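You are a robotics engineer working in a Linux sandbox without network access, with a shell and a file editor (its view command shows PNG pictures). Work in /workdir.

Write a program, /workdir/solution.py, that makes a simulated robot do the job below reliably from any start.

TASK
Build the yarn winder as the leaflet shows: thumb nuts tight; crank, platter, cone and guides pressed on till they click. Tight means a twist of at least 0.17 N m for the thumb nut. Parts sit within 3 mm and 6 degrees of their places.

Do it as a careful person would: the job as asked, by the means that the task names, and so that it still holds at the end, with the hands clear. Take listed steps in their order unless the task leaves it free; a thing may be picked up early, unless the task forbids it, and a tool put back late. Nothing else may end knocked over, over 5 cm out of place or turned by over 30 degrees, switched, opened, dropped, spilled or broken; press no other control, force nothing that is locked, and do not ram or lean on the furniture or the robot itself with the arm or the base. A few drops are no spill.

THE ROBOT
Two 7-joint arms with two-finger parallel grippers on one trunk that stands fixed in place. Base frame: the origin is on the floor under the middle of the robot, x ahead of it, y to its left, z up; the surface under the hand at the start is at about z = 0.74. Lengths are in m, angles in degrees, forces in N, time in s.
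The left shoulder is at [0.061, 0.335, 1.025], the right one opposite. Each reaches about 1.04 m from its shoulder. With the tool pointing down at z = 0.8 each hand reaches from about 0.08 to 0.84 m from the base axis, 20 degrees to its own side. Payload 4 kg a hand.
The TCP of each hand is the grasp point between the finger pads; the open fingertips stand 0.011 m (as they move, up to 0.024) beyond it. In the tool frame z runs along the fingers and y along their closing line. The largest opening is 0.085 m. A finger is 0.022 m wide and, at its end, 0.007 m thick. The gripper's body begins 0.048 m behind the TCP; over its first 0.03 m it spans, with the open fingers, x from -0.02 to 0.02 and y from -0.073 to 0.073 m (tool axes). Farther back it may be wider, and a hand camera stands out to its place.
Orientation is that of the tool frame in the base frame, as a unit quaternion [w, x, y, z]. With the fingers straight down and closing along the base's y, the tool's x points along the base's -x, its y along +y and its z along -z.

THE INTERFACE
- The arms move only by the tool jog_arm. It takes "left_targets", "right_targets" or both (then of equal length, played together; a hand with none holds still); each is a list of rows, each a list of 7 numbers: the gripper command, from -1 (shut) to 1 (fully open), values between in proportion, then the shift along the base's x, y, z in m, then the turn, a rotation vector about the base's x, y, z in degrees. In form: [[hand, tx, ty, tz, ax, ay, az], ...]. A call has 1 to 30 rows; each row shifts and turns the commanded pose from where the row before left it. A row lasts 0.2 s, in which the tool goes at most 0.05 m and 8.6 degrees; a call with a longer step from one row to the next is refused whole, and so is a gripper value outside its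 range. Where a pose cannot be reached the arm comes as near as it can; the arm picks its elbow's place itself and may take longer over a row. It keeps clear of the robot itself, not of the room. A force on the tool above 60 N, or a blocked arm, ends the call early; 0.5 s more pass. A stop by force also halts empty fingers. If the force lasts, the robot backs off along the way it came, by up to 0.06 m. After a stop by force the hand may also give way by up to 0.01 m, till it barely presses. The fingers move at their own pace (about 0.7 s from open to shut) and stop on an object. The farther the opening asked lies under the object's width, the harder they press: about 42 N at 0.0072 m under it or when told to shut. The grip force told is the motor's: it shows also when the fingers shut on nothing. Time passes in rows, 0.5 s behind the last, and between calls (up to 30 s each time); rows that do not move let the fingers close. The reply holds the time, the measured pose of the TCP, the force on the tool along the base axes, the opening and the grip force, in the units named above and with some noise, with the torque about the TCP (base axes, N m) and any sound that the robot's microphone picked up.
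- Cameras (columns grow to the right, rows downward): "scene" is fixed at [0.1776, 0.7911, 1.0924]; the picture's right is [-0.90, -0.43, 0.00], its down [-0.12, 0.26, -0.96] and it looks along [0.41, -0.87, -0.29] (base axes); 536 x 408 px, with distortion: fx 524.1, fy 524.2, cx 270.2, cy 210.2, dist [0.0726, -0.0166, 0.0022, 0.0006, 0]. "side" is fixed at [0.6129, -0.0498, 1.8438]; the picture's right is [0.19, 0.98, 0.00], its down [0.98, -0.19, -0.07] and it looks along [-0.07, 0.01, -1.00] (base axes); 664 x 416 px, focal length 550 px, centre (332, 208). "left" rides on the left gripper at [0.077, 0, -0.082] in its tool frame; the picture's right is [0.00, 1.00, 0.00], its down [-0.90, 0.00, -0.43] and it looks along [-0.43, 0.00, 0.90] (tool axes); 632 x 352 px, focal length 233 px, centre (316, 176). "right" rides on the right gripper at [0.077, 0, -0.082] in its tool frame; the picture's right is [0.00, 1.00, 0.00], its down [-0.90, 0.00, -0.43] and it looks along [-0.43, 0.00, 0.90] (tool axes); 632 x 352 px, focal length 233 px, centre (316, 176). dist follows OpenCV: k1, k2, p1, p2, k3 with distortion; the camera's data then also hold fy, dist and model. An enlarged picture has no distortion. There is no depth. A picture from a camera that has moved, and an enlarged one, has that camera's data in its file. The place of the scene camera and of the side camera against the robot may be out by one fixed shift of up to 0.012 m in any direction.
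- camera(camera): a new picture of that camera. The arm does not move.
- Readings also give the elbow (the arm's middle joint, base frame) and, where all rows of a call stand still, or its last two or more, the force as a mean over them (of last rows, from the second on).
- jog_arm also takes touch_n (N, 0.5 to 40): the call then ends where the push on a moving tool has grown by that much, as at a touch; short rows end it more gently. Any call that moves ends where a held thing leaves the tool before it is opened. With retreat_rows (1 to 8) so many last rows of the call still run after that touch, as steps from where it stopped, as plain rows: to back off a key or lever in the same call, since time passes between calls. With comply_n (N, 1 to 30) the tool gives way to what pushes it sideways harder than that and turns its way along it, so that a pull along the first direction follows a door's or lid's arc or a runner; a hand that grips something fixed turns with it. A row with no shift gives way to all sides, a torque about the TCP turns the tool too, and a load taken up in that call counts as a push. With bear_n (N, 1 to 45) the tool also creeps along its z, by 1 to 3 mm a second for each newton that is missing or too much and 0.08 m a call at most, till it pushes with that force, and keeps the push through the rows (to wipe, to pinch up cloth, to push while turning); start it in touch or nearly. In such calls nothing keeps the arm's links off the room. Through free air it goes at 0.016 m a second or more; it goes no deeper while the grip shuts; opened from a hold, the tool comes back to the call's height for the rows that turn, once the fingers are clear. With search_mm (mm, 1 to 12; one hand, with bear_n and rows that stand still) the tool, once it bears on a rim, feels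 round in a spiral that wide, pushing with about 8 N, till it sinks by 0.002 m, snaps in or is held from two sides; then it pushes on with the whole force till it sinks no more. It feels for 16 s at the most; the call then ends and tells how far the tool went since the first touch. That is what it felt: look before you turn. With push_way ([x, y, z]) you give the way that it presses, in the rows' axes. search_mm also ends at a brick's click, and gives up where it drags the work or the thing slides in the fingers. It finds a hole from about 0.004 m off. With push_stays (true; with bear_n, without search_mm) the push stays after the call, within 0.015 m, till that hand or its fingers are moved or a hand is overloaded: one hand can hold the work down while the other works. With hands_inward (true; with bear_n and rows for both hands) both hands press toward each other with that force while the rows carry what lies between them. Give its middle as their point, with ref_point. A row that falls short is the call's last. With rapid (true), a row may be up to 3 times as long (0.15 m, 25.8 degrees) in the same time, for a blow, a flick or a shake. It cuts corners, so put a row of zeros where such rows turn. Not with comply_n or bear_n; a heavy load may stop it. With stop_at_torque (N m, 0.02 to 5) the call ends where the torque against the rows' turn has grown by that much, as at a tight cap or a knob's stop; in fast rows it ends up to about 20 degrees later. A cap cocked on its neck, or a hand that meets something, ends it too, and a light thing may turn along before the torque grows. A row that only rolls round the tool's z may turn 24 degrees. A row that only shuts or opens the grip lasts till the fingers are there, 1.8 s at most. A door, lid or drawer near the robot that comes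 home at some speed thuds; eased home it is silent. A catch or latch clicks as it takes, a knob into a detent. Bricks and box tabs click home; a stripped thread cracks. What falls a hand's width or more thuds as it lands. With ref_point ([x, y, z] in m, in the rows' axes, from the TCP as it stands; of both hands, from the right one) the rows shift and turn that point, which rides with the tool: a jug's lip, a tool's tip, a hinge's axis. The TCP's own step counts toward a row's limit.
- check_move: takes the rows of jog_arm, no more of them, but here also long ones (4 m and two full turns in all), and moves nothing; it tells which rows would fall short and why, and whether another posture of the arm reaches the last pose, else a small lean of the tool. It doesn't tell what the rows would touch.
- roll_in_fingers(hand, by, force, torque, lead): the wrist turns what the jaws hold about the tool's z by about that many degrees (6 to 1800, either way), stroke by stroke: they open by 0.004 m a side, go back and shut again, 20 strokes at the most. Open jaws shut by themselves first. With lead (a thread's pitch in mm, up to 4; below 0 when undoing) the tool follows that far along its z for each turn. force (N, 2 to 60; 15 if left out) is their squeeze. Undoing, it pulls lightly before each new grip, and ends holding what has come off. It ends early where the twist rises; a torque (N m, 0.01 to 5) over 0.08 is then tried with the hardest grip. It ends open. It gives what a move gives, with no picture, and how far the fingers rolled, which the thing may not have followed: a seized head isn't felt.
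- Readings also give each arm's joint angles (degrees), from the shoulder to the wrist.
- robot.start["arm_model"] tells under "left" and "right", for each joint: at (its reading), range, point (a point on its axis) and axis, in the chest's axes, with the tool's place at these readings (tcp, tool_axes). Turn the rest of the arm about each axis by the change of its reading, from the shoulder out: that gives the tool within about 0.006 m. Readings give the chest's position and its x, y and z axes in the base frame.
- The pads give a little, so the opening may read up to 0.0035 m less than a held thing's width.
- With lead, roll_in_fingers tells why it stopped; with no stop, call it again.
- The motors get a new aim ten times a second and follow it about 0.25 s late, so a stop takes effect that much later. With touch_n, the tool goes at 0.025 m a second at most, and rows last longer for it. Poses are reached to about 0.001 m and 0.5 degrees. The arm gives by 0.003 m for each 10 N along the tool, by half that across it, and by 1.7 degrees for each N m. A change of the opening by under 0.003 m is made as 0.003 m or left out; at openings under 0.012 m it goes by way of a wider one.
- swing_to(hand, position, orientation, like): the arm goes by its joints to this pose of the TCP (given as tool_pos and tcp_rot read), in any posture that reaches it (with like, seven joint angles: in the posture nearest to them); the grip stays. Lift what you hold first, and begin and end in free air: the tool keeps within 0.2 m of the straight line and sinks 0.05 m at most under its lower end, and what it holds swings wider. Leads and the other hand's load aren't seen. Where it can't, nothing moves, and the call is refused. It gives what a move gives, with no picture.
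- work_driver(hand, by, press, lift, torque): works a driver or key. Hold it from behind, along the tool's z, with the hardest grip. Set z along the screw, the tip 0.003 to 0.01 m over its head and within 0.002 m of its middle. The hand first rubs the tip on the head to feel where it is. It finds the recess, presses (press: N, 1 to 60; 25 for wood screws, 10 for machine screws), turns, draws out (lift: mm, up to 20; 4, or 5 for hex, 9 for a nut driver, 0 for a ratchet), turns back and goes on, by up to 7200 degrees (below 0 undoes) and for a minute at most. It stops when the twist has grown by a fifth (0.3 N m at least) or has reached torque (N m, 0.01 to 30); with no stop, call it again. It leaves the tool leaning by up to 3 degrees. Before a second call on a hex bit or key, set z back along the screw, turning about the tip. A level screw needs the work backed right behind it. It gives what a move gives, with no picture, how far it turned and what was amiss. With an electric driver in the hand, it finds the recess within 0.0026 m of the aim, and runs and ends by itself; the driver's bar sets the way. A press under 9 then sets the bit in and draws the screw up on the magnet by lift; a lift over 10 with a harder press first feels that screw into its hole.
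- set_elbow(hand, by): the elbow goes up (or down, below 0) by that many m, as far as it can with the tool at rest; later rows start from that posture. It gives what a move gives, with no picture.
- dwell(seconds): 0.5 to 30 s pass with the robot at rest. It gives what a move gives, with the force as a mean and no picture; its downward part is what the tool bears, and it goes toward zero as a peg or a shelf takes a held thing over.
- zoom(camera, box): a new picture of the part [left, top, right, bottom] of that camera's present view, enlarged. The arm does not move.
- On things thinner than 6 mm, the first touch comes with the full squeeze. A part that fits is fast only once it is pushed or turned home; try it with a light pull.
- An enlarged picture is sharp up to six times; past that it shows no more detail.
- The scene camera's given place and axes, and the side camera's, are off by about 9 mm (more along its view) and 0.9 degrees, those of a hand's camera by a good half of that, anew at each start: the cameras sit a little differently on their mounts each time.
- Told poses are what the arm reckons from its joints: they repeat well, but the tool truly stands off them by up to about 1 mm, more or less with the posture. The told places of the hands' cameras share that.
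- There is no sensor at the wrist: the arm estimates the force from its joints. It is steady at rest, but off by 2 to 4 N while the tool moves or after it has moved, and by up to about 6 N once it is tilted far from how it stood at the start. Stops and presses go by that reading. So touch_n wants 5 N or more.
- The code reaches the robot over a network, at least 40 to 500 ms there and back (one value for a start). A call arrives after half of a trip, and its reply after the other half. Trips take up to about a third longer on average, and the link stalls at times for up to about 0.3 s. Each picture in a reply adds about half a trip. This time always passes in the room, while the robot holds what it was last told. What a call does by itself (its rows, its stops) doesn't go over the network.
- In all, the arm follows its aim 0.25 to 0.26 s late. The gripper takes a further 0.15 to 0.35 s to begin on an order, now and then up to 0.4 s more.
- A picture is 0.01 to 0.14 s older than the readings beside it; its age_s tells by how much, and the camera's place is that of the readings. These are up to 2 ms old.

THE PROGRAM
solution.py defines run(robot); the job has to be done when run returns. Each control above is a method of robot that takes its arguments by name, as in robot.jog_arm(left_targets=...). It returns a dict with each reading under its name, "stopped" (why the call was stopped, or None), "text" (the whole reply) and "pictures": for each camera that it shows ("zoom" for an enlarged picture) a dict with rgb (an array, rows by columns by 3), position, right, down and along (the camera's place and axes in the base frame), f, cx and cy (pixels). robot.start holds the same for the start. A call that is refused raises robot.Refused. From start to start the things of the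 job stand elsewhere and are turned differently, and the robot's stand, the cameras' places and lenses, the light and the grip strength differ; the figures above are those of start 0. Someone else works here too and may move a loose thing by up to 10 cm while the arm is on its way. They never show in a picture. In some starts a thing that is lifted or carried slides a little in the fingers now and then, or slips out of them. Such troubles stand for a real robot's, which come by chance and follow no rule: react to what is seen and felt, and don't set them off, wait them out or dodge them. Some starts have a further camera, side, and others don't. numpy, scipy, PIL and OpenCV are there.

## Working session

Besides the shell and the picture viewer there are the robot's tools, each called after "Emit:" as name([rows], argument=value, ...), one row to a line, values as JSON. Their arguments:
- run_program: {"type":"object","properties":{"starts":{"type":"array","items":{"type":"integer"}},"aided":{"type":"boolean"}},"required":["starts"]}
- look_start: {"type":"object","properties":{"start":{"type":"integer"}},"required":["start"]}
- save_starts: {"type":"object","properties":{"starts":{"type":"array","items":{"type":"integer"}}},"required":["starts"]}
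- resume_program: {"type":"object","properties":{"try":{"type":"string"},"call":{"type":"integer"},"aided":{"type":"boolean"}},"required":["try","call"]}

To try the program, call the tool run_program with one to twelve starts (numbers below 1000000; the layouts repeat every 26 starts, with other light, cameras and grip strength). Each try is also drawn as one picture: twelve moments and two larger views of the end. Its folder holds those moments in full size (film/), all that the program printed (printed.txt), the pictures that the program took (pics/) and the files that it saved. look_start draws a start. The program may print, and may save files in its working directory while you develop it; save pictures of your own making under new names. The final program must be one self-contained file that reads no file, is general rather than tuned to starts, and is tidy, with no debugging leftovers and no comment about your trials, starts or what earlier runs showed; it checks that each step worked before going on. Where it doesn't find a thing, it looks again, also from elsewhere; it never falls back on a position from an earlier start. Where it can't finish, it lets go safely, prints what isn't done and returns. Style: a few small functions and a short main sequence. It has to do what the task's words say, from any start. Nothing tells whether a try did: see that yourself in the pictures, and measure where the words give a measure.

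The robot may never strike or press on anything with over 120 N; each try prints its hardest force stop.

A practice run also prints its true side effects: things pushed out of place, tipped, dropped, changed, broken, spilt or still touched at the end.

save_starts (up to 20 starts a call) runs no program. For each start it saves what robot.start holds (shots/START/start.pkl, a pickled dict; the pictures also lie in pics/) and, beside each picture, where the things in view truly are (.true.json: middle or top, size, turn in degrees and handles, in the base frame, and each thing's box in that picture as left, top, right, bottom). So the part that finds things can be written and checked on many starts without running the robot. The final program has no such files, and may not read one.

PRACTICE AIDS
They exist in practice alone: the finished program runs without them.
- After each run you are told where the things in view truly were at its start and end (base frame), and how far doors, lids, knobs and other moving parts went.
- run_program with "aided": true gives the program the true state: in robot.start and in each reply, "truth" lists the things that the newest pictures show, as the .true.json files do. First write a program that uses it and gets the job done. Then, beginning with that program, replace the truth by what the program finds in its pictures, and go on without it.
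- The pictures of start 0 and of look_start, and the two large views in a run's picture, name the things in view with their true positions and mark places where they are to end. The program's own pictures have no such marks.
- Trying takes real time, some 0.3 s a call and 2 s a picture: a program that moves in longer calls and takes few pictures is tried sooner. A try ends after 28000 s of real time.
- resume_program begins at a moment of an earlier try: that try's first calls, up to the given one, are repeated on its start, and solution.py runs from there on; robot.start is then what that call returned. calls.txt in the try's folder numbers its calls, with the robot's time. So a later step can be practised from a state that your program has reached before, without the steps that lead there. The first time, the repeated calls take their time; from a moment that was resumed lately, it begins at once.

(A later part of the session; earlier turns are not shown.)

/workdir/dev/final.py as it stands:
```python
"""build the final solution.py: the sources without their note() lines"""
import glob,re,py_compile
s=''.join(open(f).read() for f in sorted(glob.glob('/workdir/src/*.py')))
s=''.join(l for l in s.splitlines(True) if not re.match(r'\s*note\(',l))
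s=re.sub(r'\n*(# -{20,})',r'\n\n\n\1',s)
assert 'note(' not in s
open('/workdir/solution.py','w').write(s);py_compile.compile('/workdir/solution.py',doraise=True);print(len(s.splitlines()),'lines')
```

```bash
cd /workdir && cat src/60_search.py src/65_plan.py
```

```text
# ---------------------------------------------------------------- finding the parts

LEVEL = (0.05, 0.05, 30)  # the doubt about the turn of a thing that stands flat
CELL = 6 * MM
DIRECTIONS = 12


def support(points):
    """The height of what lies under each point: base, board or table. Their very edges don't count."""
    over = [(np.minimum(points - solid.min(0), solid.max(0) - points)[..., :2] > 3 * MM).all(-1) for solid in (BASE.corners, BOARD)]
    return np.select(over, [0, BOARD_Z], TABLE_Z)


def hulls(parts):
    return [Hull(apply(part.pose, solid)) for part in parts for solid in part.body]


def spot_leaflet(views):
    """The leaflet as an obstacle, placed sideways by the stretch where its lower margin is seen."""
    line = MM * np.array([(212, y, -3) for y in range(-350, 351, 5)])
    votes = sum((read(view.mask(CREAM, STEEL), view.project(line)) - 0.4) * view.shows(view.project(line)) for view in views)
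    middle = line[np.convolve(np.sign(votes), np.ones(85), "same").argmax()]
    return Hull(LEAFLET + middle * (0, 1, 0))


def haunts(part, views, taken):
    """The points of a grid over the working area that have the part's colour in most of the views that show them."""
    grid = np.mgrid[-0.3:0.33:CELL, -0.58:0.6:CELL, TABLE_Z + CELL / 2:0.125:CELL].reshape(3, -1).T
    shown, coloured = np.zeros((2, len(grid)))
    for view in views:
        pixels, size = view.project(grid), int(CELL * view.scale(view.at_height(view.centre, 0))) | 1
        mask = cv2.morphologyEx(view.mask(*part.patches[0][0]), cv2.MORPH_OPEN, np.ones((3, 3)))
        clear = view.shows(pixels) & (read(view.silhouette([PRINT], np.eye(4)), pixels) == 0)
        shown += clear
        coloured += clear * read(cv2.dilate(mask, np.ones((size, size))), pixels)
    grid = grid[(coloured >= 2) & (coloured > 0.7 * shown)]
    for hull in taken:
        grid = grid[hull.distance(grid) > 3 * MM]
    return grid


def edge_map(view, part):
    """For each outward direction, how clearly an edge of the part runs near each pixel."""
    size = int(CELL * view.scale(view.at_height(view.centre, 0))) | 1
    own = 0.65 * size * cv2.GaussianBlur(view.mask(*part.colours), (0, 0), size / 2)
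    across, down = (cv2.Sobel(np.dstack([view.rgb, own]), -1, 1 - k, k, scale=0.25) for k in (0, 1))
    layers = []
    for angle in np.linspace(0, 2 * np.pi, DIRECTIONS, endpoint=False).astype(np.float32):
        out, along = across * np.cos(angle) + down * np.sin(angle), down * np.cos(angle) - across * np.sin(angle)
        change = norm(out[..., :3], axis=2) - 1.5 * norm(along[..., :3], axis=2)
        clarity = np.clip((change - 6) / 20, 0, 1) * np.clip((0.7 if part.pale else 0.3) - out[..., 3], 0.1, 1) * (1 - view.explained)
        layers.append(0.6 * cv2.blur(cv2.dilate(clarity, np.ones((size, size))), (size, size)) + 0.4 * np.clip(-out[..., 3], 0, 1))
    return np.dstack(layers).astype(np.float16)


def thinned(points, count):
    return points[::1 + len(points) // count]


def scan(part, turn, spots, maps):
    """The best score and pose of the part, turned thus, with its coloured middle at one of these neighbouring spots."""
    pose = frame(spots.mean(0) - apply(turn, part.marks.mean(0))) @ turn
    shifts, floors = spots - spots.mean(0), support(spots)
    height = apply(pose, part.corners)[:, 2].min() + shifts[:, 2] - floors
    afloat = np.where(floors == 0, np.abs(height - 0.022) / 0.05, np.maximum(-height / 0.012, height / 0.02))
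    shifts, afloat = shifts[afloat < 1], afloat[afloat < 1]
    fills = np.array([np.mean([read(view.mask(*colours), view.project(apply(pose, thinned(marks, 12)) + shifts[:, None])).mean(1)
                               for colours, marks in part.patches], 0) for view, _ in maps])
    scores, kept = -0.15 * afloat ** 2, np.flatnonzero(fills.mean(0) > 0.35)
    if not len(kept):
        return 0, pose
    for k, (view, edge) in enumerate(maps):
        points, normals = (thinned(values, 30) for values in outline(view, part, pose, False))
        if len(points) >= 8:
            layers = np.round(np.arctan2(normals[:, 1], normals[:, 0]) / (2 * np.pi) * DIRECTIONS).astype(int) % DIRECTIONS
            columns, rows = np.clip(view.project(points + shifts[kept, None]) + 0.5, 0, view.size - 1).astype(int).T
            scores[kept] += edge[rows.T, columns.T, layers].mean(1, float) * fills[k, kept] ** 0.5 / len(maps)
        kept = kept[np.argsort(-scores[kept])[:100 if k else None]]
    return scores.max(), frame(shifts[scores.argmax()]) @ pose


def circle(radius, step=9 * MM):
    """Angles all round, so that points at this radius lie about a step apart."""
    return np.linspace(0, 360, int(2 * np.pi * radius / step) + 1, endpoint=False)


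def tumbles(part):
    """Turns that bring each side of a part to the top."""
    return [pitch(slope) @ spin(angle) for slope in np.linspace(0, 180, int(np.pi * part.radius / 0.009) + 4)
            for angle in circle(0 if part.round else part.radius * np.sin(np.radians(slope)), 14 * MM)]


def guesses(part, rests, views, taken):
    """The likeliest few rough poses: the part is tried in these ways, turned all round, wherever its colour shows."""
    spots, found, best = haunts(part, views, taken), [], []
    maps = {view: edge_map(view, part) for view in views}
    tiles = np.unique(np.round(spots[:, :2] / 0.14), axis=0, return_inverse=True)[1].ravel()
    for here in (spots[tiles == tile] for tile in np.unique(tiles)):
        near = [(view, maps[view]) for view in showing(here, views)[:3]]
        for rest in rests if len(near) > 1 else ():
            reach = part.radius * np.sin(np.radians(tilt(rest))) if part.round else part.radius
            found += [scan(part, spin(angle) @ rest, here, near) for angle in circle(reach, 8 * MM)]
    for score, pose in sorted(found, key=lambda guess: -guess[0]):
        gaps = np.array([apart(part, pose, other) for other in best if abs(tilt(other) - tilt(pose)) < 25])
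        if score > 0.15 and len(best) < 30 and np.all(gaps > part.radius / 3) and np.sum(gaps < 2 * part.radius) < 4:
            best.append(pose)
    note('scan', len(spots), len(np.unique(tiles)))
    return best


def colour_match(part, pose, views):
    """How well the part's colours fill its silhouette and, where they stand out from the base, end at its outline."""
    scores = []
    for view, (colours, marks) in product(views, part.patches):
        mask, pixels = view.mask(*colours), view.project(apply(pose, marks))
        shown = view.shows(pixels)
        if shown.mean() > 0.6:
            middle = pixels.mean(0)
            hull = cv2.convexHull(np.float32(pixels))[:, 0] - middle
            ring = np.vstack([hull + (np.roll(hull, 1, 0) - hull) * share for share in (0, 0.33, 0.67)])
            ring += ring / (norm(ring, axis=1)[:, None] + 1e-9) * 4 * MM * view.scale(pose[:3, 3])
            around = mask * (1 - (view.silhouette(BASE.flanks, np.eye(4)) | view.explained)) if part.pale else mask
            inner = middle + 0.9 * (pixels[shown] - middle)
            scores.append(read(mask, inner).mean() - read(around, middle + ring).mean())
    return np.sum(scores) / (len(scores) + 0.3)


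def hollowness(part, pose, views):
    """How much darker than their rims the holes are that would show at this pose, from 0 to 1."""
    scores = []
    for view in views:
        for hole in (part.top if apply(inv(pose), view.pose[:3, 3])[2] > part.middle[2] else part.bottom).holes:
            rings = (apply(pose, hole.mean(0) + size * (hole - hole.mean(0))) for size in (0.5, 1.35))
            inside, outside = (read(view.hsv[..., 2], view.project(ring)).mean() for ring in rings)
            scores.append(np.clip(4 * (1 - inside / (outside + 1)), 0, 1))
    return np.sum(scores) / max(len(scores), 1)


def showing(points, views):
    """The five views, at most, that show these points largest."""
    views = [view for view in views if view.shows(view.project(points)).mean() > 0.6]
    return sorted(views, key=lambda view: norm(view.pose[:3, 3] - points.mean(0)) / view.f)[:5]


def fit(part, pose, views):
    """Refine a rough pose, with a gear's teeth turned to where the views show them."""
    views, turn = showing(apply(pose, part.marks), views), LEVEL if tilt(pose) < 1 else 30
    pose = refine(part, pose, views, (7, 5, 4, 3), (20, 0.1 if part.teeth else turn), fine=False)
    for _ in range(2 if part.teeth else 0):
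        turned = [pose @ spin(angle) for angle in np.linspace(-180, 180, 8, endpoint=False) / part.teeth]
        pose = refine(part, max(turned, key=lambda p: agreement(part, p, views)), views, (3, 2, 2), (20, turn))
    return refine(part, pose, views, slack=(20, turn))


def sunk(part, pose):
    """How deep a pose puts the part into what lies under it."""
    corners = apply(pose, part.corners)
    return (np.minimum(support(corners), part.seat[2, 3] if tilt(pose) < 15 else 0) - corners[:, 2]).max()


def credit(part, pose, views, obstacles):
    """How well a pose fits the views; less if the part would float or be sunk, or was missed there."""
    views = showing(apply(pose, part.marks), views)
    misfit = max(sunk(part, pose), clearance(apply(pose, part.skin), obstacles))
    missed = sum(apart(part, pose, before) < 5 * MM for before, _ in part.misses)
    score = agreement(part, pose, views) * np.clip(colour_match(part, pose, views) / 0.75, 0, 1) ** 0.5
    if part.twin is not None:
        score += 0.12 * (hollowness(part, pose, views) - hollowness(part, pose @ part.twin, views))
    return score - max(misfit - 1.5 * MM, 0) / 0.02 - 0.08 * missed - 0.03 * (tilt(pose) > 1)


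def settle(part, guess, views, obstacles):
    """Fit a guess, also free to tilt and turned into its twin, and fit the best once more. Returns credit and pose."""
    def rated(guesses):
        poses = [fit(part, pose, views) for pose in guesses]
        return [(credit(part, pose, views, obstacles), pose) for pose in poses]

    found = rated([guess] + [guess @ pitch(2)] * bool(tilt(guess) < 1))
    if part.twin is not None:
        found += rated([found[0][1] @ part.twin])
    score, pose = max(found, key=lambda item: item[0])
    return max([(score, pose)] + rated([pose] * bool(0.35 < score < 0.85)), key=lambda item: item[0])


def search(bench, part, views, least):
    """The pose that best explains the views, or None: as last known, else as the part stands steadily, else any."""
    obstacles, taken = bench.obstacles(but=part), hulls(bench.others(but=part))
    straight = BASE.body + [hull.corners for hull in hulls(other for other in bench.others(but=part) if not other.round)]
    for view in views:
        view.explain([bench.leaflet.corners] * part.pale, straight * part.pale)
    best, found = least, None
    for rests in (None, part.stands, part.leans or tumbles(part)):
        for guess in guesses(part, rests, views, taken) if rests else [part.pose] * (part.pose is not None):
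            score, pose = settle(part, guess, views, obstacles)
            if score > best and clearance(apply(pose, part.marks.mean(0))[None], taken) > 0:
                best, found = score, pose
        if best > 0.75:
            break
    note('search', part.name, found, 'hint' if rests is None else 'stands' if rests is part.stands else 'any', best)
    return found


def apart(part, pose, other):
    """How far two poses of a part lie from each other, at the worst of its ends; a round part's spin doesn't count."""
    ends = np.outer((part.corners[:, 2].min(), part.corners[:, 2].max()), UP) if part.round else part.corners
    return norm(apply(pose, ends) - apply(other, ends), axis=1).max()


# ---------------------------------------------------------------- choosing a hold

STAND_OFF = 0.05  # how far the hand stands back before and after a hold
SPREAD = 13  # by how much (mm) the fingers open wider than what they take


@dataclass
class Hold:
    """A way to take a part: the tool's pose in the part's axes."""
    pose: np.ndarray
    width: float
    cost: float = 0

    @property
    def spread(self):
        return min(self.width + SPREAD, FULL_OPENING)


def backed(tool, distance=STAND_OFF):
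    return tool @ frame(-distance * UP)


def raised(pose, height):
    return frame(height * UP) @ pose


@cache
def holds(part):
    """The holds that pinch a part along one of its grips and touch it nowhere else, the firmest first."""
    found, own = [], [Hull(solid) for solid in part.body]
    for rank, grip in enumerate(part.grips):
        tip = fingertip(grip.width)
        line = MM * np.array([(*grip.at, z) for z in np.arange(*grip.heights, 0.5)])
        leans = range(-grip.lean, grip.lean + 1, 10)
        for angle, lean, depth, offset in product(grip.spins, leans, (0, 1, 2, 4, 6, 9, 13), (0, -4, 4, -8, 8)):
            pose = frame(line.mean(0)) @ spin(angle) @ pitch(lean) @ DOWN @ place(offset, 0, depth - tip)
            x, _, z = apply(inv(pose), line).T / MM
            covered = np.sum((np.abs(x) < 10) & (z < tip - 1) & (z > tip - 36))
            if covered >= 6 and clearance(apply(pose, hand_skin(grip.width + 5)), own, 2 * MM) > 1.5 * MM:
                slant = min(abs(lean) / 50, (lean / 50) ** 2) + (depth < 4) * abs(lean) / 60
                found.append(Hold(pose, grip.width, 0.6 * rank + slant + abs(offset) / 10 + 2 * max(1 - covered / min(len(line), 44), 0)))
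    return sorted(found, key=lambda hold: hold.cost)


def room(tool, hold, obstacles):
    """The hand's clearance in a hold, and on its way there."""
    stages = ((0, hold.width), (0, hold.spread), (0.015, hold.spread), (0.03, hold.spread), (STAND_OFF, FULL_OPENING))
    least = 8 * MM
    for back, opening in stages:
        if least > 0:
            least = clearance(apply(backed(tool, back), hand_skin(opening)), obstacles, least)
    return least


def easiest(hand, options, hold, obstacles, limit=np.inf):
    """Of pairs of a cost and a part's pose, the one that the hand holds most easily, with its whole cost; under a limit."""
    if not options:
        return limit, None
    costs, poses = map(np.array, zip(*options))
    tools = poses @ hold.pose
    lean, skew = np.arccos(np.clip(-tools[:, 2, 2], -1, 1)) / (np.pi / 2), np.abs(tools[:, 2, 1])
    costs = np.where((lean < 1.07) & (skew < 0.6), costs + lean ** 2 + skew ** 2, np.inf)
    if costs.min() < limit:
        costs += np.maximum(hand.strain(tools), hand.strain(raised(backed(tools), 0.03)))
    best = (limit, None)
    for k in np.argsort(costs):
        if costs[k] >= best[0]:
            break
        clear = room(tools[k], hold, obstacles) / MM
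        cost = costs[k] + (8 - clear) / 8 + max(3 - clear, 0)
        if clear > 1.5 and cost < best[0]:
            best = (cost, poses[k])
    return best


def spun(part, pose):
    """The poses that look the same as this one, as options."""
    count = part.teeth or (24 if part.round else 1)
    return [(0, pose @ spin(360 * k / count)) for k in range(count)]


def failures(part, tool):
    """How often the fingers have failed to take the part from about this pose."""
    return sum(norm((tool - before)[:3, 3]) < 10 * MM and norm(tool - before) < 0.6 for _, before in part.misses)


def plan(part, goals, hands, obstacles):
    """The hand, the part's pose and the hold with which it is best taken to one of the goals; None if there is no way."""
    best, found = 30, None
    poses = [pose for _, pose in spun(part, raised(part.pose, np.clip(sunk(part, part.pose), 0, 2 * MM)))]
    for hold, hand in product(holds(part), hands):
        limit = best - hold.cost
        if limit > 0:
            starts = [(3 * failures(part, pose @ hold.pose), pose) for pose in poses]
            taking, start = easiest(hand, starts, hold, obstacles, limit)
            putting, goal = easiest(hand, goals, hold, obstacles, limit - taking) if start is not None else (0, None)
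            if goal is not None:
                best, found = hold.cost + taking + putting, (hand, start, hold)
    return found


def openness(point, obstacles):
    """How much room, up to 35 mm, is left round a part's place over this point of the board or table."""
    standing = [hull for hull in obstacles if hull.high[2] > BOARD_Z + MM]
    return clearance(np.append(point[:2], BOARD_Z) + lathe((35, 5), (15, 5)), standing, 0.035)


def stopovers(part, obstacles):
    """Poses on the two freest spots of the board in which a part can be left; the handier for the next hold, the cheaper."""
    standing = [hull for hull in obstacles if hull.high[2] > BOARD_Z + MM]
    rests, options = [(tilt(rest) / 25, rest) for rest in part.stands], []
    for side in (1, -1):
        spots = [np.array([x, side * y, BOARD_Z]) for y in (0.24, 0.21, 0.27, 0.3) for x in (0, -0.03, 0.03, -0.06, 0.06)]
        spot = max(spots, key=lambda point: openness(point, obstacles))
        as_it_lies = pitch(tilt(part.pose)) if part.round else frame(-part.pose[:3, 3]) @ part.pose
        ways = rests + [(20, as_it_lies)] * bool(abs(abs(part.pose[1, 3]) - 0.25) > 0.06 or abs(part.pose[0, 3]) > 0.07)
        for (cost, rest), angle, half in product(ways, range(0, 360, 15), (90, 270) if part.round else (0,)):
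            turn = spin(angle) @ rest @ spin(half)
            pose = frame(spot - np.append(apply(turn, part.middle)[:2], apply(turn, part.corners)[:, 2].min())) @ turn
            awkward = abs(wrapped(heading(turn[:, 2]) - 125 * side)) / 50 if tilt(rest) > 60 else 0
            if clearance(apply(pose, part.skin), standing) > 8 * MM:
                options += [(cost + awkward, pose), (cost + awkward + 3, raised(pose, 3 * MM))]
    return options


def upright(point, opening, angle):
    """The tool's pose with the fingers straight down and their tips at this point."""
    return frame(point + fingertip(opening) * MM * UP) @ spin(angle) @ DOWN


def slides(part, fixed, obstacles):
    """The level shifts that bring a part out into the open past the fixed obstacles, as options."""
    points, middle = apply(part.pose, part.skin), apply(part.pose, part.middle)
    rubbing = min(clearance(points + MM * UP, fixed), 0) - 2.5 * MM
    for angle in range(0, 360, 15):
        for distance in np.arange(0.01, 0.25, 0.01):
            shift = apply(spin(angle), (distance, 0, 0))
            if clearance(points + shift + MM * UP, fixed) < rubbing:
                break
            if distance > 0.025 and openness(middle + shift, fixed) > 0 and abs((middle + shift)[0] + 0.03) < 0.2:
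                yield distance / 0.05 + 3 * (openness(middle + shift, obstacles) < 0), shift
                break


def plan_shove(part, hands, fixed, obstacles):
    """The hand, the first pose of its shut fingers and the shift with which a part is best pushed free; None if none."""
    own, points = hulls([part]), hand_skin(0)
    middle, best, found = apply(part.pose, part.middle), 30, None
    for lift, aside, lean, turn, (cost, shift) in product((2, 6, 12, 18, 26), (0, 6, -6, 12, -12), (0, 12, 24), range(0, 360, 90),
                                                          slides(part, fixed, obstacles)):
        way, cost = spin(heading(shift)), cost + abs(aside) / 6 + lift / 10 + lean / 24
        if cost < best:
            tool = frame(middle + apply(way, (0, aside * MM, 0))) @ pitch(-lean) @ way @ upright(0, 0, turn)
            tool = raised(tool, support(middle) + lift * MM - apply(tool, points)[:, 2].min())
            tools = [nudged(tool, apply(way, (-back, 0, 0))) for back in np.arange(part.radius + 0.03, 0, -3 * MM)]
            gaps = np.array([clearance(apply(tool, points), own, 5 * MM) for tool in tools])
            first = tools[np.argmax(gaps < 4 * MM) - 1]
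            path = np.array([nudged(first, share * shift) for share in np.linspace(0, 1, 25)])
            hand = min(hands, key=lambda hand: hand.strain(path).max())
            cost += hand.strain(path).max() + 5 * (clearance(apply(first, points), obstacles) < MM)
            if cost < best and gaps.min() < -2 * MM and all(clearance(apply(tool, points), fixed) > MM for tool in path):
                best, found = cost, (hand, first, shift)
    return found
```

```bash
cd /workdir && cat src/70_bench.py src/90_main.py
```

```text
# ---------------------------------------------------------------- moving about and looking

class Bench:
    """The two hands and what is known of the parts."""

    def __init__(self, robot):
        self.hands = [Hand(robot, name) for name in ("left", "right")]
        self.parts = kit()
        self.working = self.hands[1]  # the hand that moved last; it is parked before the other one starts
        self.leaflet = Hull(LEAFLET * (1, 1.4, 1))  # wider than it is, till it has been seen
        self.surveys = 0

    def others(self, but):
        return [part for part in self.parts if part.pose is not None and part is not but]

    def obstacles(self, but=None, loose=True):
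        return FIXTURES + [self.leaflet] + hulls(part for part in self.others(but) if loose or part.done)

    def travel(self, hand, goal):
        """Rise as far as the way needs, swing over and come down at the goal."""
        if self.working is not hand:
            self.park()
        self.working = hand
        points = hand_skin(FULL_OPENING)
        if hand.load:
            points = np.vstack([hand_skin(hand.hold.width), apply(inv(hand.hold.pose), hand.load.skin)])
        obstacles, here = self.obstacles(but=hand.load), hand.pose
        drift = hand["joint angles"] * hand.signs - hand.posture(here)
        for level in min(here[2, 3], goal[2, 3]) + np.arange(0, 0.4, 0.01):
            start, end = hand.lifted(here, level), hand.lifted(goal, level)
            way = np.linspace(hand.posture(start) + drift, hand.posture(end), 25)
            if all(clearance(apply(hand.pose_at(angles), points), obstacles) > 0.02 for angles in way):
                break
        else:
            raise Setback("no clear way was found")
        if level > here[2, 3]:
            hand.move(start)
        stops = np.linspace(way[0], way[-1], 2 + int(np.abs(way[-1] - way[0])[:6].max() / 45))
        for leg in zip(stops, stops[1:]):
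            hand.swing(*leg)
        if norm(end - goal) > MM:
            hand.move(goal, stride=0.02)

    def park(self):
        hand = self.working
        self.travel(hand, hand.shoulder @ frame((0.3, 0.16 * hand.side, 0.05)) @ spin(180) @ DOWN)

    def look(self, hand, point, distance, roll, radius=None):
        """A view of a point from about this distance; with a radius, enlarged."""
        obstacles = self.obstacles()
        for back, lean, share in product((0, 0.05, 0.1), (12, 25, 38), (1, 0.5, 0)):
            pose = hand.aimed(np.array(point), distance + back, 180 + share * roll, lean)
            if hand.strain(pose) < 1.2 and clearance(apply(pose, hand_skin(FULL_OPENING)), obstacles) > 0.025:
                self.travel(hand, pose)
                hand.call("dwell", seconds=0.5)
                return hand.view(point, radius) if radius else hand.view()
        raise Setback("no place was found to look from")

    def find_base(self):
        """Put the bench's axes on the base."""
        for (y, roll), hand in product(((0, -50), (0.15, 50), (-0.15, 0), (0.3, -30), (-0.3, 30)), self.hands):
            pose = spot_base(self.look(hand, (0, y, 0), 0.42, roll))
            if pose is not None:
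                for each in self.hands:
                    each.bench = each.bench @ pose
                return
        raise Setback("the winder's base was not found")

    def calibrate(self, hand):
        return calibrate(hand, [self.look(hand, (0, 0, 0), *stop) for stop in ((0.3, -70), (0.27, 0), (0.3, 70))])

    def survey(self, hand):
        """Wide views of this hand's half of the bench, from other places each time."""
        x, turn = ((0.03, 0), (-0.06, -40), (0.09, 30))[self.surveys % 3]
        stops = ((0, 40),) * (self.surveys > 0) + ((0.15, 0), (0.33, 70), (0.42, 0))
        return [self.look(hand, (x, y * hand.side, 0), 0.34, (roll + turn) * hand.side) for y, roll in stops]

    def find_parts(self, views=()):
        """Look over the whole bench and find every loose part, those with a known place first."""
        views = list(views)
        for hand in sorted(self.hands, key=lambda hand: hand is not self.working):
            views += self.survey(hand)
        if not self.surveys:
            self.leaflet = spot_leaflet(views)
        self.surveys += 1
        loose = [part for part in self.parts if not part.done]
        for part in sorted(loose, key=lambda part: part.pose is None):
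            found = search(self, part, views, 0.45)
            part.pose = part.pose if found is None else found
        for first, twin in zip(loose, loose[1:]):
            if np.array_equal(first.corners, twin.corners):
                first.pose, twin.pose = sorted((first.pose, twin.pose),
                                               key=lambda pose: np.inf if pose is None else apart(first, pose, first.seat))

    def locate(self, part):
        """Measure a part's pose in two close views; where it isn't, look over the whole bench."""
        for _ in range(5):
            if part.pose is None:
                self.find_parts()
            if part.pose is not None:
                middle = apply(part.pose, part.middle)
                hand = self.hands[int(middle[1] < 0)]
                turn = (0, 35, -35)[len(part.misses) % 3]
                views = [self.look(hand, middle, 0.25, roll + turn, part.radius + 0.03) for roll in (-50, 50)]
                found = search(self, part, views, 0.5)
                part.misses += [(part.pose, part.pose)] * 2 * (found is None)
                part.pose = found
            if part.pose is not None:
                return
        raise Failure(f"the {part.name} was not found")


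# ---------------------------------------------------------------- the job

def come_clear(bench):
    """Get the fingers empty, open and away from the work."""
    hand = bench.working
    if hand.holding:
        hand.jog(hand.lifted(hand.pose, hand.pose[2, 3] + 0.03), stride=0.01)
        with suppress(Setback):
            set_down(bench, hand)
    if hand.holding:
        hand.jog(raised(hand.pose, TABLE_Z - hand.pose[2, 3]), stride=0.005, touch_n=TOUCH)
        let_go(hand)
    if hand.load:
        hand.load.pose, hand.load = None, None
    if hand.pose[2, 3] < 0.2:
        hand.jog(backed(hand.pose, 0.03), stride=0.01)
    hand.open_to(FULL_OPENING)


def persist(bench, step, *arguments):
    """Try a step till it works, coming clear after each setback."""
    for attempt in range(10):
        try:
            if attempt:
                come_clear(bench)
            return step(bench, *arguments)
        except Setback as setback:
            print(f"Setback: {setback}.")
    raise Failure("there were too many setbacks")


def get_bearings(bench):
    bench.find_base()
    bench.find_parts([view for hand in bench.hands for view in bench.calibrate(hand)])


def withdraw(bench):
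    come_clear(bench)
    bench.park()


def run(robot):
    bench = Bench(robot)
    try:
        persist(bench, get_bearings)
        for part in bench.parts:
            persist(bench, install, part)
        print("The yarn winder is built.")
    except Failure as failure:
        print(f"Stopping, as {failure}. Not done:", ", ".join(part.name for part in bench.parts if not part.done))
    with suppress(Failure):
        persist(bench, withdraw)
```

```bash
cd /workdir && cat src/80_work.py
```

```text
# ---------------------------------------------------------------- taking and putting

HOVER = 8 * MM  # how far above its pin or hole a part waits for the last look
TOUCH = 8  # N


def close_look(hand, part, pose):
    return hand.view(apply(pose, part.middle), part.radius + 12 * MM)


def follow(part, guesses, view, slack):
    """Refine the guesses till the view bears one out. Returns the best, favouring those near the first; None if none is good."""
    best, found = 0, None
    for guess, turn in product(guesses, (0, 180 / part.teeth) if part.teeth else (0,)):
        pose = refine(part, guess @ spin(turn), [view], (4, 3, 2, 1.5, 1, 1), slack)
        score = agreement(part, pose, [view])
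        merit = score - min(apart(part, guesses[0], pose) / 0.08, 0.15)
        if score > 0.6 - 0.02 * min(len(part.misses), 5) and merit > best:
            best, found = merit, pose
        if best > 0.75:
            break
    note('follow', part.name, found, best)
    return found


def confirm(hand, part, pose):
    """Make sure by a close look that the part is about at this pose, and note where exactly."""
    shifts = sorted(product((0, -5, 5), (0, -5, 5), (0, -4, 4)), key=norm)
    guesses = [nudged(pose, MM * np.array(shift)) for shift in shifts]
    note('confirm', pose)
    found = follow(part, guesses, close_look(hand, part, pose), (5, LEVEL if tilt(pose) < 1 else 5))
    part.pose = pose if found is None else found
    if found is None:
        raise Setback(f"the {part.name} is not where it should be")


def gauge(hand):
    """Measure how the load sits in the fingers. Returns how far it had shifted."""
    part, before = hand.load, inv(hand.hold.pose)
    if not hand.holding:
        raise Setback(f"the {part.name} is not in the fingers")
    view = close_look(hand, part, hand.pose @ before)
    slips = sorted(product((0, -5, 5), (0, 5, -5, 10), (0, -5, 5, -10, 10)), key=norm)
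    note('gauge', before)
    found = follow(part, [view.tool @ place(x, 0, z) @ pitch(2 * turn) @ before for x, z, turn in slips], view, (5, 5))
    if found is None:
        raise Setback(f"the {part.name} does not sit in the fingers as it should")
    hand.hold = replace(hand.hold, pose=inv(found) @ view.tool)
    return apart(part, view.tool @ before, found)


def pinch(bench, part, hand, pose, hold):
    """Check from close by that the part lies at this pose, then close the fingers on it."""
    part.misses.append((pose, pose @ hold.pose))
    bench.travel(hand, backed(pose @ hold.pose))
    hand.move(pause=1)
    confirm(hand, part, pose)
    tool = part.pose @ hold.pose
    if room(tool, hold, bench.obstacles(but=part)) < -MM:
        raise Setback(f"the {part.name} needs another hold")
    hand.open_to(hold.spread)
    hand.move(backed(tool, 0.03), pause=1)
    if hand.jog(tool, stride=0.003, touch_n=TOUCH) and norm((hand.pose - tool)[:3, 3]) > 2.5 * MM:
        raise Setback(f"the fingers met something on their way to the {part.name}")
    hand.open_to(0)
    if abs(hand.opening - hold.width) > 6:
        hand.open_to(hold.spread)
        raise Setback(f"the fingers did not close on the {part.name}")
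    part.misses.clear()
    hand.load, hand.hold = part, replace(hold, pose=inv(part.pose) @ hand.pose)


def take(bench, part, hand, pose, hold):
    pinch(bench, part, hand, pose, hold)
    hand.move(raised(hand.pose, STAND_OFF), stride=0.01, pause=1)
    gauge(hand)


def carry(bench, hand, goals, height):
    """Bring the load to this height over the easiest of the goals, and return that goal."""
    goal = easiest(hand, goals, hand.hold, bench.obstacles(but=hand.load))[1]
    if goal is None:
        raise Setback(f"the {hand.load.name} cannot be put down as it is held")
    bench.travel(hand, raised(goal @ hand.hold.pose, height + 0.025))
    hand.move(raised(goal @ hand.hold.pose, height), stride=0.01, pause=2)
    return goal


def lower(hand, goal, height):
    """Feel the way down from this height over the goal. Returns how far above it the load stopped."""
    tool = goal @ hand.hold.pose
    hand.move(raised(tool, height), stride=0.003, pause=1)
    hand.jog(raised(tool, -3 * MM), stride=0.0015, touch_n=TOUCH)
    if not hand.holding:
        raise Setback(f"the {hand.load.name} is not in the fingers")
    note('short', (hand.pose - tool)[2, 3] / MM)
    return (hand.pose - tool)[2, 3]


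def let_go(hand):
    """Open the fingers and draw back."""
    hand.load.pose, hand.load = hand.pose @ inv(hand.hold.pose), None
    hand.open_to(hand.hold.spread)
    hand.move(backed(hand.pose), stride=0.015)
    hand.open_to(FULL_OPENING)


def set_down(bench, hand):
    """Leave the load on a free spot of the board or, failing that, where it was taken from."""
    part = hand.load
    goal = carry(bench, hand, stopovers(part, bench.obstacles(but=part)) + [(30, part.pose)], 0.02)
    lower(hand, goal, 0.02)
    let_go(hand)


def shove(bench, part):
    """Push a part that the fingers can't get round out into the open."""
    way = plan_shove(part, bench.hands, bench.obstacles(but=part, loose=False), bench.obstacles(but=part))
    if way is None:
        part.misses.append((part.pose, part.pose))
        raise Setback(f"the {part.name} can be neither taken nor pushed free")
    hand, first, shift = way
    note('shove', part.name, hand.name, first, shift)
    bench.travel(hand, raised(first, 0.09))
    hand.open_to(0)
    hand.jog(first, stride=0.004, touch_n=TOUCH)
    hand.jog(nudged(hand.pose, shift), stride=0.005, touch_n=20)
    part.pose = nudged(part.pose, (hand.pose - first)[:3, 3] * (1, 1, 0))
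    hand.move(nudged(hand.pose, -0.004 * shift / norm(shift)), raised(hand.pose, 0.09), stride=0.015)
    hand.open_to(FULL_OPENING)
    bench.find_parts()


def fetch(bench, part, goals):
    """Get the part into a hand that can put it at one of the goals, if need be by way of free spots."""
    for _ in range(4):
        obstacles = bench.obstacles(but=part)
        direct = plan(part, goals, bench.hands, obstacles)
        way = direct or plan(part, stopovers(part, obstacles), bench.hands, obstacles)
        if way is None:
            shove(bench, part)
        else:
            note('plan', part.name, 'direct' if direct else 'stopover', way[0].name, way[2].width, way[2].pose, way[2].cost)
            take(bench, part, *way)
            if direct:
                return way[0]
            set_down(bench, way[0])
        bench.locate(part)
    raise Setback(f"no hold was found for the {part.name}")


# ---------------------------------------------------------------- assembling

TORQUE = 0.3  # N m, with a margin over the 0.17 that counts as tight


def is_crank(part):
    return part.name == "crank"


def seats(bench, part):
    """The poses in which the part may go on, as options. A gear's teeth must fall between the idler's."""
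    idler = bench.parts[0]
    if part.teeth and part is not idler:
        toward = heading((part.seat - idler.pose)[:, 3])
        phase = (180 - idler.teeth * (toward - heading(idler.pose[:, 0]))) / part.teeth
        return spun(part, part.seat @ spin(toward + 180 - phase))
    if is_crank(part):
        return [(abs(angle) / 400, part.seat @ spin(angle)) for angle in range(-165, 181, 15)]
    return spun(part, part.seat)


def askew(part):
    """By how many degrees the part has to turn to point as in the leaflet."""
    return wrapped(heading(part.seat[:, 0]) - heading(part.pose[:, 0]))


def off_seat(part):
    """How far the part is from its seat, however the crank points."""
    return apart(part, part.pose, part.seat @ spin(-askew(part)) if is_crank(part) else part.seat)


def sight_base(hand):
    """Put the hand's bench axes on the base as it is seen from here, which takes out the arm's own error."""
    view = hand.view()
    base = refine(BASE, np.eye(4), [view], (6, 4, 3, 2, 1.5, 1), (2, 0.3))
    note('base', base, agreement(BASE, base, [view]))
    if agreement(BASE, base, [view]) > 0.6:
        hand.bench = hand.bench @ frame(base[:3, 3]) @ spin(heading(base[:, 0]))


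def probes(hand, goal):
    """Level shifts to try, the likeliest first. They go farthest along the camera's line of sight, which it judges worst."""
    sight = (goal - hand.pose @ hand.camera)[:3, 3]
    ahead = sight * (1, 1, 0) / norm(sight)
    lattice = [(i + j % 2 / 2, 0.87 * j, 0) for i, j in product(range(-6, 7), range(-2, 3))]
    shifts = apply(spin(heading(ahead)), 1.3 * MM * np.array(lattice))
    doubts = norm(shifts - 0.65 * np.outer(shifts @ ahead, ahead), axis=1)
    return shifts[np.argsort(doubts)[:np.sum(doubts < 2.9 * MM)]]


def insert(bench, hand, goals):
    """Put the load on its pin or into its hole, feeling round for it if it doesn't go on at once."""
    part = hand.load
    for _ in range(3):
        goal = carry(bench, hand, goals, part.lead_in + HOVER)
        if gauge(hand) < 4 * MM:
            break
    sight_base(hand)
    for shift in probes(hand, goal):
        aim = nudged(goal, shift)
        short = lower(hand, aim, part.lead_in + HOVER / 2)
        for _ in range(3 if part.teeth else 0):
            if part.play < short < 13 * MM:
                aim = aim @ spin(100 / part.teeth)
                short = lower(hand, aim, 13 * MM)
        if short < part.play:
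            return
        hand.move(raised(hand.pose, part.lead_in + HOVER / 2 - short), stride=0.003)
    raise Setback(f"the {part.name} does not go on")


def press(hand):
    """Push straight down, harder each time, till a click is heard."""
    start = hand.pose
    for force, stride in ((20, 0.001), (32, 0.001), (40, 0.002)):
        if not hand.clicked:
            hand.jog(raised(start, -29 * stride), stride=stride, touch_n=force)
    return hand.clicked


def put_on(bench, part):
    """Fetch a part and leave it on its seat; with the fingers upright, one that clicks is pressed home at once."""
    goals = seats(bench, part)
    hand = fetch(bench, part, goals)
    hand.clicked = False
    insert(bench, hand, goals)
    if part.fastening == "snap" and not is_crank(part) and tilt(hand.pose @ DOWN) < 35:
        press(hand)
    part.fast = part.fastening == "snap" and hand.clicked
    let_go(hand)
    confirm(hand, part, part.pose)


def reach_down(bench, point, opening):
    """Bring the fingertips to 10 mm over a point, where they have ease and room. Returns the hand and its pose at the point."""
    def cost(hand, tool):
        clear = clearance(apply(raised(tool, 0.01), hand_skin(opening)), obstacles)
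        return hand.strain(raised(tool, 0.02)) + 0.5 * (hand is not bench.working) - 100 * clear

    obstacles, tools = bench.obstacles(), [upright(point, opening, angle) for angle in range(0, 360, 15)]
    hand, tool = min(product(bench.hands, tools), key=lambda pair: cost(*pair))
    bench.travel(hand, hand.lifted(tool, tool[2, 3] + STAND_OFF))
    hand.open_to(opening)
    hand.move(raised(tool, 0.01), stride=0.01, pause=1)
    return hand, tool


def tighten(bench, nut):
    """Run a thumb nut down its stud till it resists with the torque twice running."""
    point, opening, resisted = nut.seat[:3, 3] + 9.5 * MM * UP, nut.grips[0].width + 11, 0
    hand, _ = reach_down(bench, point + 6 * MM * UP, opening)
    for _ in range(8):
        hand.jog(upright(point, opening, heading(-hand.pose[:, 0])), stride=0.003, touch_n=TOUCH)
        stopped = hand.call("roll_in_fingers", hand=hand.name, by=1800, lead=1, torque=TORQUE)
        resisted = resisted + 1 if "torque asked" in str(stopped) else 0
        hand.open_to(opening)
        if resisted == 2:
            break
    nut.fast = resisted == 2
    hand.move(raised(hand.pose, STAND_OFF), stride=0.015)
    hand.open_to(FULL_OPENING)


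def swivel(bench, crank):
    """Take the crank by its hub as it sits on the shaft, turn it as the leaflet shows and press it home."""
    def way(hold):
        return np.array([nudged(crank.pose @ hold.pose, turn=angle * UP) for angle in np.linspace(0, askew(crank), 10)])

    hand, hubs = bench.working, [Hold(upright(8 * MM * UP, 24, angle), 24) for angle in (0, 180)]
    pinch(bench, crank, hand, crank.pose, min(hubs, key=lambda hold: hand.strain(way(hold)).max()))
    hand.clicked = False
    hand.move(*way(hand.hold)[1:], pause=2)
    crank.fast = press(hand)
    let_go(hand)


def click_home(bench, part):
    """Press a part that sits loosely on its seat with the shut fingertips."""
    top = part.corners[norm(part.corners[:, :2], axis=1) < 0.02, 2].max()
    hand, tool = reach_down(bench, apply(part.pose, top * UP), 0)
    hand.clicked = False
    hand.jog(raised(tool, -5 * MM), stride=0.0015, touch_n=TOUCH)
    part.fast = press(hand)
    hand.move(raised(tool, 0.01), hand.lifted(tool, tool[2, 3] + STAND_OFF), stride=0.015)
    hand.open_to(FULL_OPENING)


def install(bench, part):
    """One attempt at a step of the leaflet, from wherever the part is."""
    bench.locate(part)
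    if off_seat(part) > part.play + MM:
        put_on(bench, part)
    if off_seat(part) > part.play + 2 * MM:
        raise Setback(f"the {part.name} is not on its seat")
    if part.fastening and not part.fast:
        fasten = tighten if part.fastening == "thread" else swivel if is_crank(part) else click_home
        fasten(bench, part)
        confirm(bench.working, part, part.seat)
        if not part.fast or off_seat(part) > 4 * MM:
            raise Setback(f"the {part.name} is not fast")
    part.done = True
```

```bash
cd /workdir && python3 dev/final.py && cp solution.py dev/bak/final_v9.py && grep -c "note" solution.py
```

```text
1568 lines
1
```

Emit:
run_program(starts=[44,45,46,47,48,49])

```text
start 44: the program ran to its end; ended at 1332 s after 496 calls; force stops 0; side effects: none; picture: runs/025_start44/film.png
truly, at the start (base frame, m): large gear middle [0.554, -0.387, 0.775], turned -76.0 degrees; idler gear middle [0.652, 0.456, 0.756], turned -30.0 degrees; small gear middle [0.508, 0.242, 0.771], turned 8.0 degrees; gear plate middle [0.773, 0.002, 0.765], turned -90.0 degrees; thumb nut middle [0.659, 0.227, 0.757], turned -42.0 degrees; yarn guide middle [0.733, 0.385, 0.803], turned -90.0 degrees; thumb nut middle [0.691, -0.415, 0.757], turned -29.0 degrees; yarn guide middle [0.733, -0.365, 0.803], turned -90.0 degrees; crank middle [0.635, -0.392, 0.761], turned 82.0 degrees; platter middle [0.509, 0.153, 0.759], turned -7.0 degrees; winding cone middle [0.749, -0.148, 0.768], turned 155.0 degrees; winder base middle [0.638, 0.01, 0.779], turned -90.0 degrees; yarn winder board middle [0.673, 0.01, 0.753], turned -90.0 degrees; pink tray middle [0.608, -0.545, 0.751], turned 0.0 degrees
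truly, at the end (base frame, m): large gear middle [0.638, -0.049, 0.793], turned -86.0 degrees; idler gear middle [0.639, 0.008, 0.778], turned -75.0 degrees; small gear middle [0.638, 0.048, 0.793], turned 14.0 degrees; gear plate middle [0.638, -0.007, 0.792], turned -90.0 degrees; thumb nut middle [0.638, 0.088, 0.802], turned -93.0 degrees; yarn guide middle [0.675, 0.132, 0.807], turned -119.0 degrees; thumb nut middle [0.638, -0.104, 0.802], turned -14.0 degrees; yarn guide middle [0.603, 0.133, 0.807], turned -3.0 degrees; crank middle [0.638, -0.071, 0.831], turned -91.0 degrees; platter middle [0.638, 0.048, 0.825], turned -14.0 degrees; winding cone middle [0.638, 0.048, 0.871], turned -96.0 degrees; pincushion middle [0.378, -0.75, 0.757], turned -90.0 degrees; pink tray middle [0.608, -0.545, 0.751], turned 0.0 degrees
The yarn winder is built.

start 45: the program ran to its end; ended at 1466 s after 456 calls; force stops 0; side effects: none; picture: runs/025_start45/film.png
truly, at the start (base frame, m): large gear middle [0.492, -0.291, 0.775], turned 44.0 degrees; idler gear middle [0.63, 0.308, 0.76], turned -13.0 degrees; small gear middle [0.456, 0.308, 0.77], turned -6.0 degrees; gear plate middle [0.723, 0.052, 0.765], turned -90.0 degrees; thumb nut middle [0.638, 0.236, 0.757], turned 135.0 degrees; yarn guide middle [0.683, 0.435, 0.803], turned -90.0 degrees; thumb nut middle [0.718, -0.27, 0.757], turned 30.0 degrees; yarn guide middle [0.683, -0.315, 0.803], turned -90.0 degrees; crank middle [0.48, -0.17, 0.76], turned 11.0 degrees; platter middle [0.5, 0.432, 0.769], turned 14.0 degrees; winding cone middle [0.646, -0.135, 0.768], turned 131.0 degrees; winder base middle [0.588, 0.06, 0.779], turned -90.0 degrees; yarn winder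 board middle [0.623, 0.06, 0.753], turned -90.0 degrees
truly, at the end (base frame, m): large gear middle [0.587, 0.0, 0.793], turned 75.0 degrees; idler gear middle [0.588, 0.058, 0.778], turned -39.0 degrees; small gear middle [0.588, 0.097, 0.793], turned 29.0 degrees; gear plate middle [0.588, 0.042, 0.792], turned -90.0 degrees; thumb nut middle [0.588, 0.138, 0.802], turned 80.0 degrees; yarn guide middle [0.683, 0.435, 0.803], turned -90.0 degrees; thumb nut middle [0.588, -0.054, 0.802], turned 18.0 degrees; yarn guide middle [0.683, -0.315, 0.803], turned -90.0 degrees; crank middle [0.48, -0.17, 0.76], turned 11.0 degrees; platter middle [0.5, 0.432, 0.769], turned 14.0 degrees; winding cone middle [0.64, -0.141, 0.767], turned -145.0 degrees; pincushion middle [0.328, -0.7, 0.757], turned -90.0 degrees; pink tray middle [0.558, -0.495, 0.751], turned 0.0 degrees
Setback: the fingers did not close on the left thumb nut.
Stopping, as the crank was not found. Not done: crank, platter, winding cone, far yarn guide, near yarn guide

start 46: the program ran to its end; ended at 1418 s after 544 calls; force stops 0; side effects: none; picture: runs/025_start46/film.png
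truly, at the start (base frame, m): large gear middle [0.462, -0.242, 0.773], turned -86.0 degrees; idler gear middle [0.617, 0.335, 0.76], turned 111.0 degrees; small gear middle [0.528, 0.332, 0.775], turned -54.0 degrees; gear plate middle [0.723, -0.048, 0.765], turned -90.0 degrees; thumb nut middle [0.661, 0.402, 0.749], turned 119.0 degrees; yarn guide middle [0.683, 0.335, 0.803], turned -90.0 degrees; thumb nut middle [0.635, -0.48, 0.749], turned 163.0 degrees; yarn guide middle [0.683, -0.415, 0.803], turned -90.0 degrees; crank middle [0.57, -0.25, 0.761], turned -1.0 degrees; platter middle [0.461, 0.124, 0.759], turned 28.0 degrees; winding cone middle [0.683, -0.255, 0.795], turned -90.0 degrees; winder base middle [0.588, -0.04, 0.779], turned -90.0 degrees; yarn winder board middle [0.623, -0.04, 0.753], turned -90.0 degrees; pink tray middle [0.558, -0.595, 0.751], turned 0.0 degrees
truly, at the end (base frame, m): large gear middle [0.588, -0.1, 0.793], turned -73.0 degrees; idler gear middle [0.588, -0.043, 0.778], turned 64.0 degrees; small gear middle [0.588, -0.003, 0.793], turned -93.0 degrees; gear plate middle [0.587, -0.059, 0.792], turned -90.0 degrees; thumb nut middle [0.588, 0.038, 0.802], turned -144.0 degrees; yarn guide middle [0.625, 0.082, 0.807], turned -132.0 degrees; thumb nut middle [0.588, -0.154, 0.802], turned 88.0 degrees; yarn guide middle [0.553, 0.082, 0.807], turned -153.0 degrees; crank middle [0.588, -0.122, 0.831], turned -89.0 degrees; platter middle [0.588, -0.003, 0.825], turned 18.0 degrees; winding cone middle [0.588, -0.003, 0.871], turned -73.0 degrees; pink tray middle [0.558, -0.595, 0.751], turned 0.0 degrees; pincushion middle [0.328, -0.8, 0.757], turned -90.0 degrees
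Setback: the left thumb nut needs another hold.
Setback: the left thumb nut needs another hold.
Setback: the near yarn guide does not go on.
The yarn winder is built.

start 47: the program ran to its end; ended at 1655 s after 603 calls; force stops 0; side effects: none; picture: runs/025_start47/film.png
truly, at the start (base frame, m): large gear middle [0.618, -0.165, 0.775], turned -90.0 degrees; idler gear middle [0.725, 0.247, 0.76], turned -111.0 degrees; small gear middle [0.565, 0.3, 0.775], turned 15.0 degrees; gear plate middle [0.773, 0.052, 0.765], turned -90.0 degrees; thumb nut middle [0.791, 0.294, 0.757], turned 0.0 degrees; yarn guide middle [0.733, 0.435, 0.803], turned -90.0 degrees; thumb nut middle [0.694, -0.234, 0.757], turned -26.0 degrees; yarn guide middle [0.733, -0.315, 0.803], turned -90.0 degrees; crank middle [0.614, -0.239, 0.761], turned -170.0 degrees; platter middle [0.59, 0.389, 0.769], turned -177.0 degrees; winding cone middle [0.746, -0.095, 0.768], turned -69.0 degrees; winder base middle [0.638, 0.06, 0.779], turned -90.0 degrees; yarn winder board middle [0.673, 0.06, 0.753], turned -90.0 degrees
truly, at the end (base frame, m): large gear middle [0.638, 0.001, 0.793], turned -73.0 degrees; idler gear middle [0.638, 0.058, 0.778], turned -143.0 degrees; small gear middle [0.638, 0.098, 0.793], turned 0.0 degrees; gear plate middle [0.637, 0.042, 0.792], turned -90.0 degrees; thumb nut middle [0.639, 0.138, 0.802], turned -44.0 degrees; yarn guide middle [0.675, 0.182, 0.807], turned -148.0 degrees; thumb nut middle [0.638, -0.054, 0.802], turned -20.0 degrees; yarn guide middle [0.603, 0.183, 0.807], turned 69.0 degrees; crank middle [0.638, -0.021, 0.831], turned -88.0 degrees; platter middle [0.638, 0.098, 0.825], turned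 166.0 degrees; winding cone middle [0.638, 0.098, 0.871], turned -66.0 degrees; pincushion middle [0.378, -0.7, 0.757], turned -90.0 degrees; pink tray middle [0.608, -0.495, 0.751], turned 0.0 degrees
Setback: the small gear is not where it should be.
Setback: the near yarn guide is not where it should be.
The yarn winder is built.

start 48: the program ran to its end; ended at 1256 s after 427 calls; force stops 0; side effects: none; picture: runs/025_start48/film.png
truly, at the start (base frame, m): large gear middle [0.511, -0.295, 0.773], turned -116.0 degrees; idler gear middle [0.819, 0.435, 0.76], turned -6.0 degrees; small gear middle [0.526, 0.26, 0.775], turned -120.0 degrees; gear plate middle [0.773, 0.002, 0.765], turned -90.0 degrees; thumb nut middle [0.693, 0.232, 0.757], turned -84.0 degrees; yarn guide middle [0.733, 0.385, 0.803], turned -90.0 degrees; thumb nut middle [0.647, -0.406, 0.757], turned 178.0 degrees; yarn guide middle [0.733, -0.365, 0.803], turned -90.0 degrees; crank middle [0.614, -0.237, 0.761], turned -180.0 degrees; platter middle [0.597, 0.365, 0.769], turned -33.0 degrees; winding cone middle [0.774, -0.18, 0.768], turned 155.0 degrees; pink tray middle [0.608, -0.545, 0.751], turned 0.0 degrees; winder base middle [0.638, 0.01, 0.779], turned -90.0 degrees; yarn winder board middle [0.673, 0.01, 0.753], turned -90.0 degrees
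truly, at the end (base frame, m): large gear middle [0.638, -0.05, 0.793], turned -12.0 degrees; idler gear middle [0.638, 0.007, 0.778], turned -66.0 degrees; small gear middle [0.638, 0.047, 0.793], turned -151.0 degrees; gear plate middle [0.638, -0.009, 0.792], turned -90.0 degrees; thumb nut middle [0.638, 0.088, 0.802], turned -57.0 degrees; yarn guide middle [0.675, 0.132, 0.807], turned -115.0 degrees; thumb nut middle [0.638, -0.104, 0.802], turned -171.0 degrees; yarn guide middle [0.603, 0.132, 0.807], turned -34.0 degrees; crank middle [0.638, -0.072, 0.831], turned -89.0 degrees; platter middle [0.638, 0.047, 0.825], turned -59.0 degrees; winding cone middle [0.638, 0.047, 0.871], turned -115.0 degrees; pincushion middle [0.378, -0.75, 0.757], turned -90.0 degrees; pink tray middle [0.608, -0.545, 0.751], turned 0.0 degrees
The yarn winder is built.

start 49: the program ran to its end; ended at 1199 s after 426 calls; force stops 0; side effects: none; picture: runs/025_start49/film.png
truly, at the start (base frame, m): large gear middle [0.477, -0.304, 0.775], turned 62.0 degrees; idler gear middle [0.649, 0.183, 0.76], turned 147.0 degrees; small gear middle [0.521, 0.18, 0.775], turned 3.0 degrees; gear plate middle [0.723, -0.048, 0.765], turned -90.0 degrees; thumb nut middle [0.637, 0.312, 0.757], turned 36.0 degrees; yarn guide middle [0.683, 0.335, 0.803], turned -90.0 degrees; thumb nut middle [0.76, -0.293, 0.757], turned 65.0 degrees; yarn guide middle [0.683, -0.415, 0.803], turned -90.0 degrees; crank middle [0.493, -0.405, 0.761], turned 25.0 degrees; platter middle [0.531, 0.308, 0.769], turned 2.0 degrees; winding cone middle [0.736, -0.23, 0.768], turned 89.0 degrees; winder base middle [0.588, -0.04, 0.779], turned -90.0 degrees; yarn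 winder board middle [0.623, -0.04, 0.753], turned -90.0 degrees; yarn winder leaflet middle [0.884, -0.043, 0.873], turned -90.0 degrees
truly, at the end (base frame, m): large gear middle [0.588, -0.101, 0.793], turned 95.0 degrees; idler gear middle [0.587, -0.043, 0.778], turned 110.0 degrees; small gear middle [0.588, -0.004, 0.793], turned 4.0 degrees; gear plate middle [0.587, -0.059, 0.792], turned -90.0 degrees; thumb nut middle [0.588, 0.038, 0.802], turned 2.0 degrees; yarn guide middle [0.624, 0.081, 0.807], turned -89.0 degrees; thumb nut middle [0.588, -0.154, 0.802], turned 126.0 degrees; yarn guide middle [0.552, 0.082, 0.807], turned -31.0 degrees; crank middle [0.587, -0.122, 0.831], turned -91.0 degrees; platter middle [0.588, -0.004, 0.825], turned -20.0 degrees; winding cone middle [0.588, -0.004, 0.871], turned 48.0 degrees; pink tray middle [0.558, -0.595, 0.751], turned 0.0 degrees; pincushion middle [0.328, -0.8, 0.757], turned -90.0 degrees
The yarn winder is built.
```

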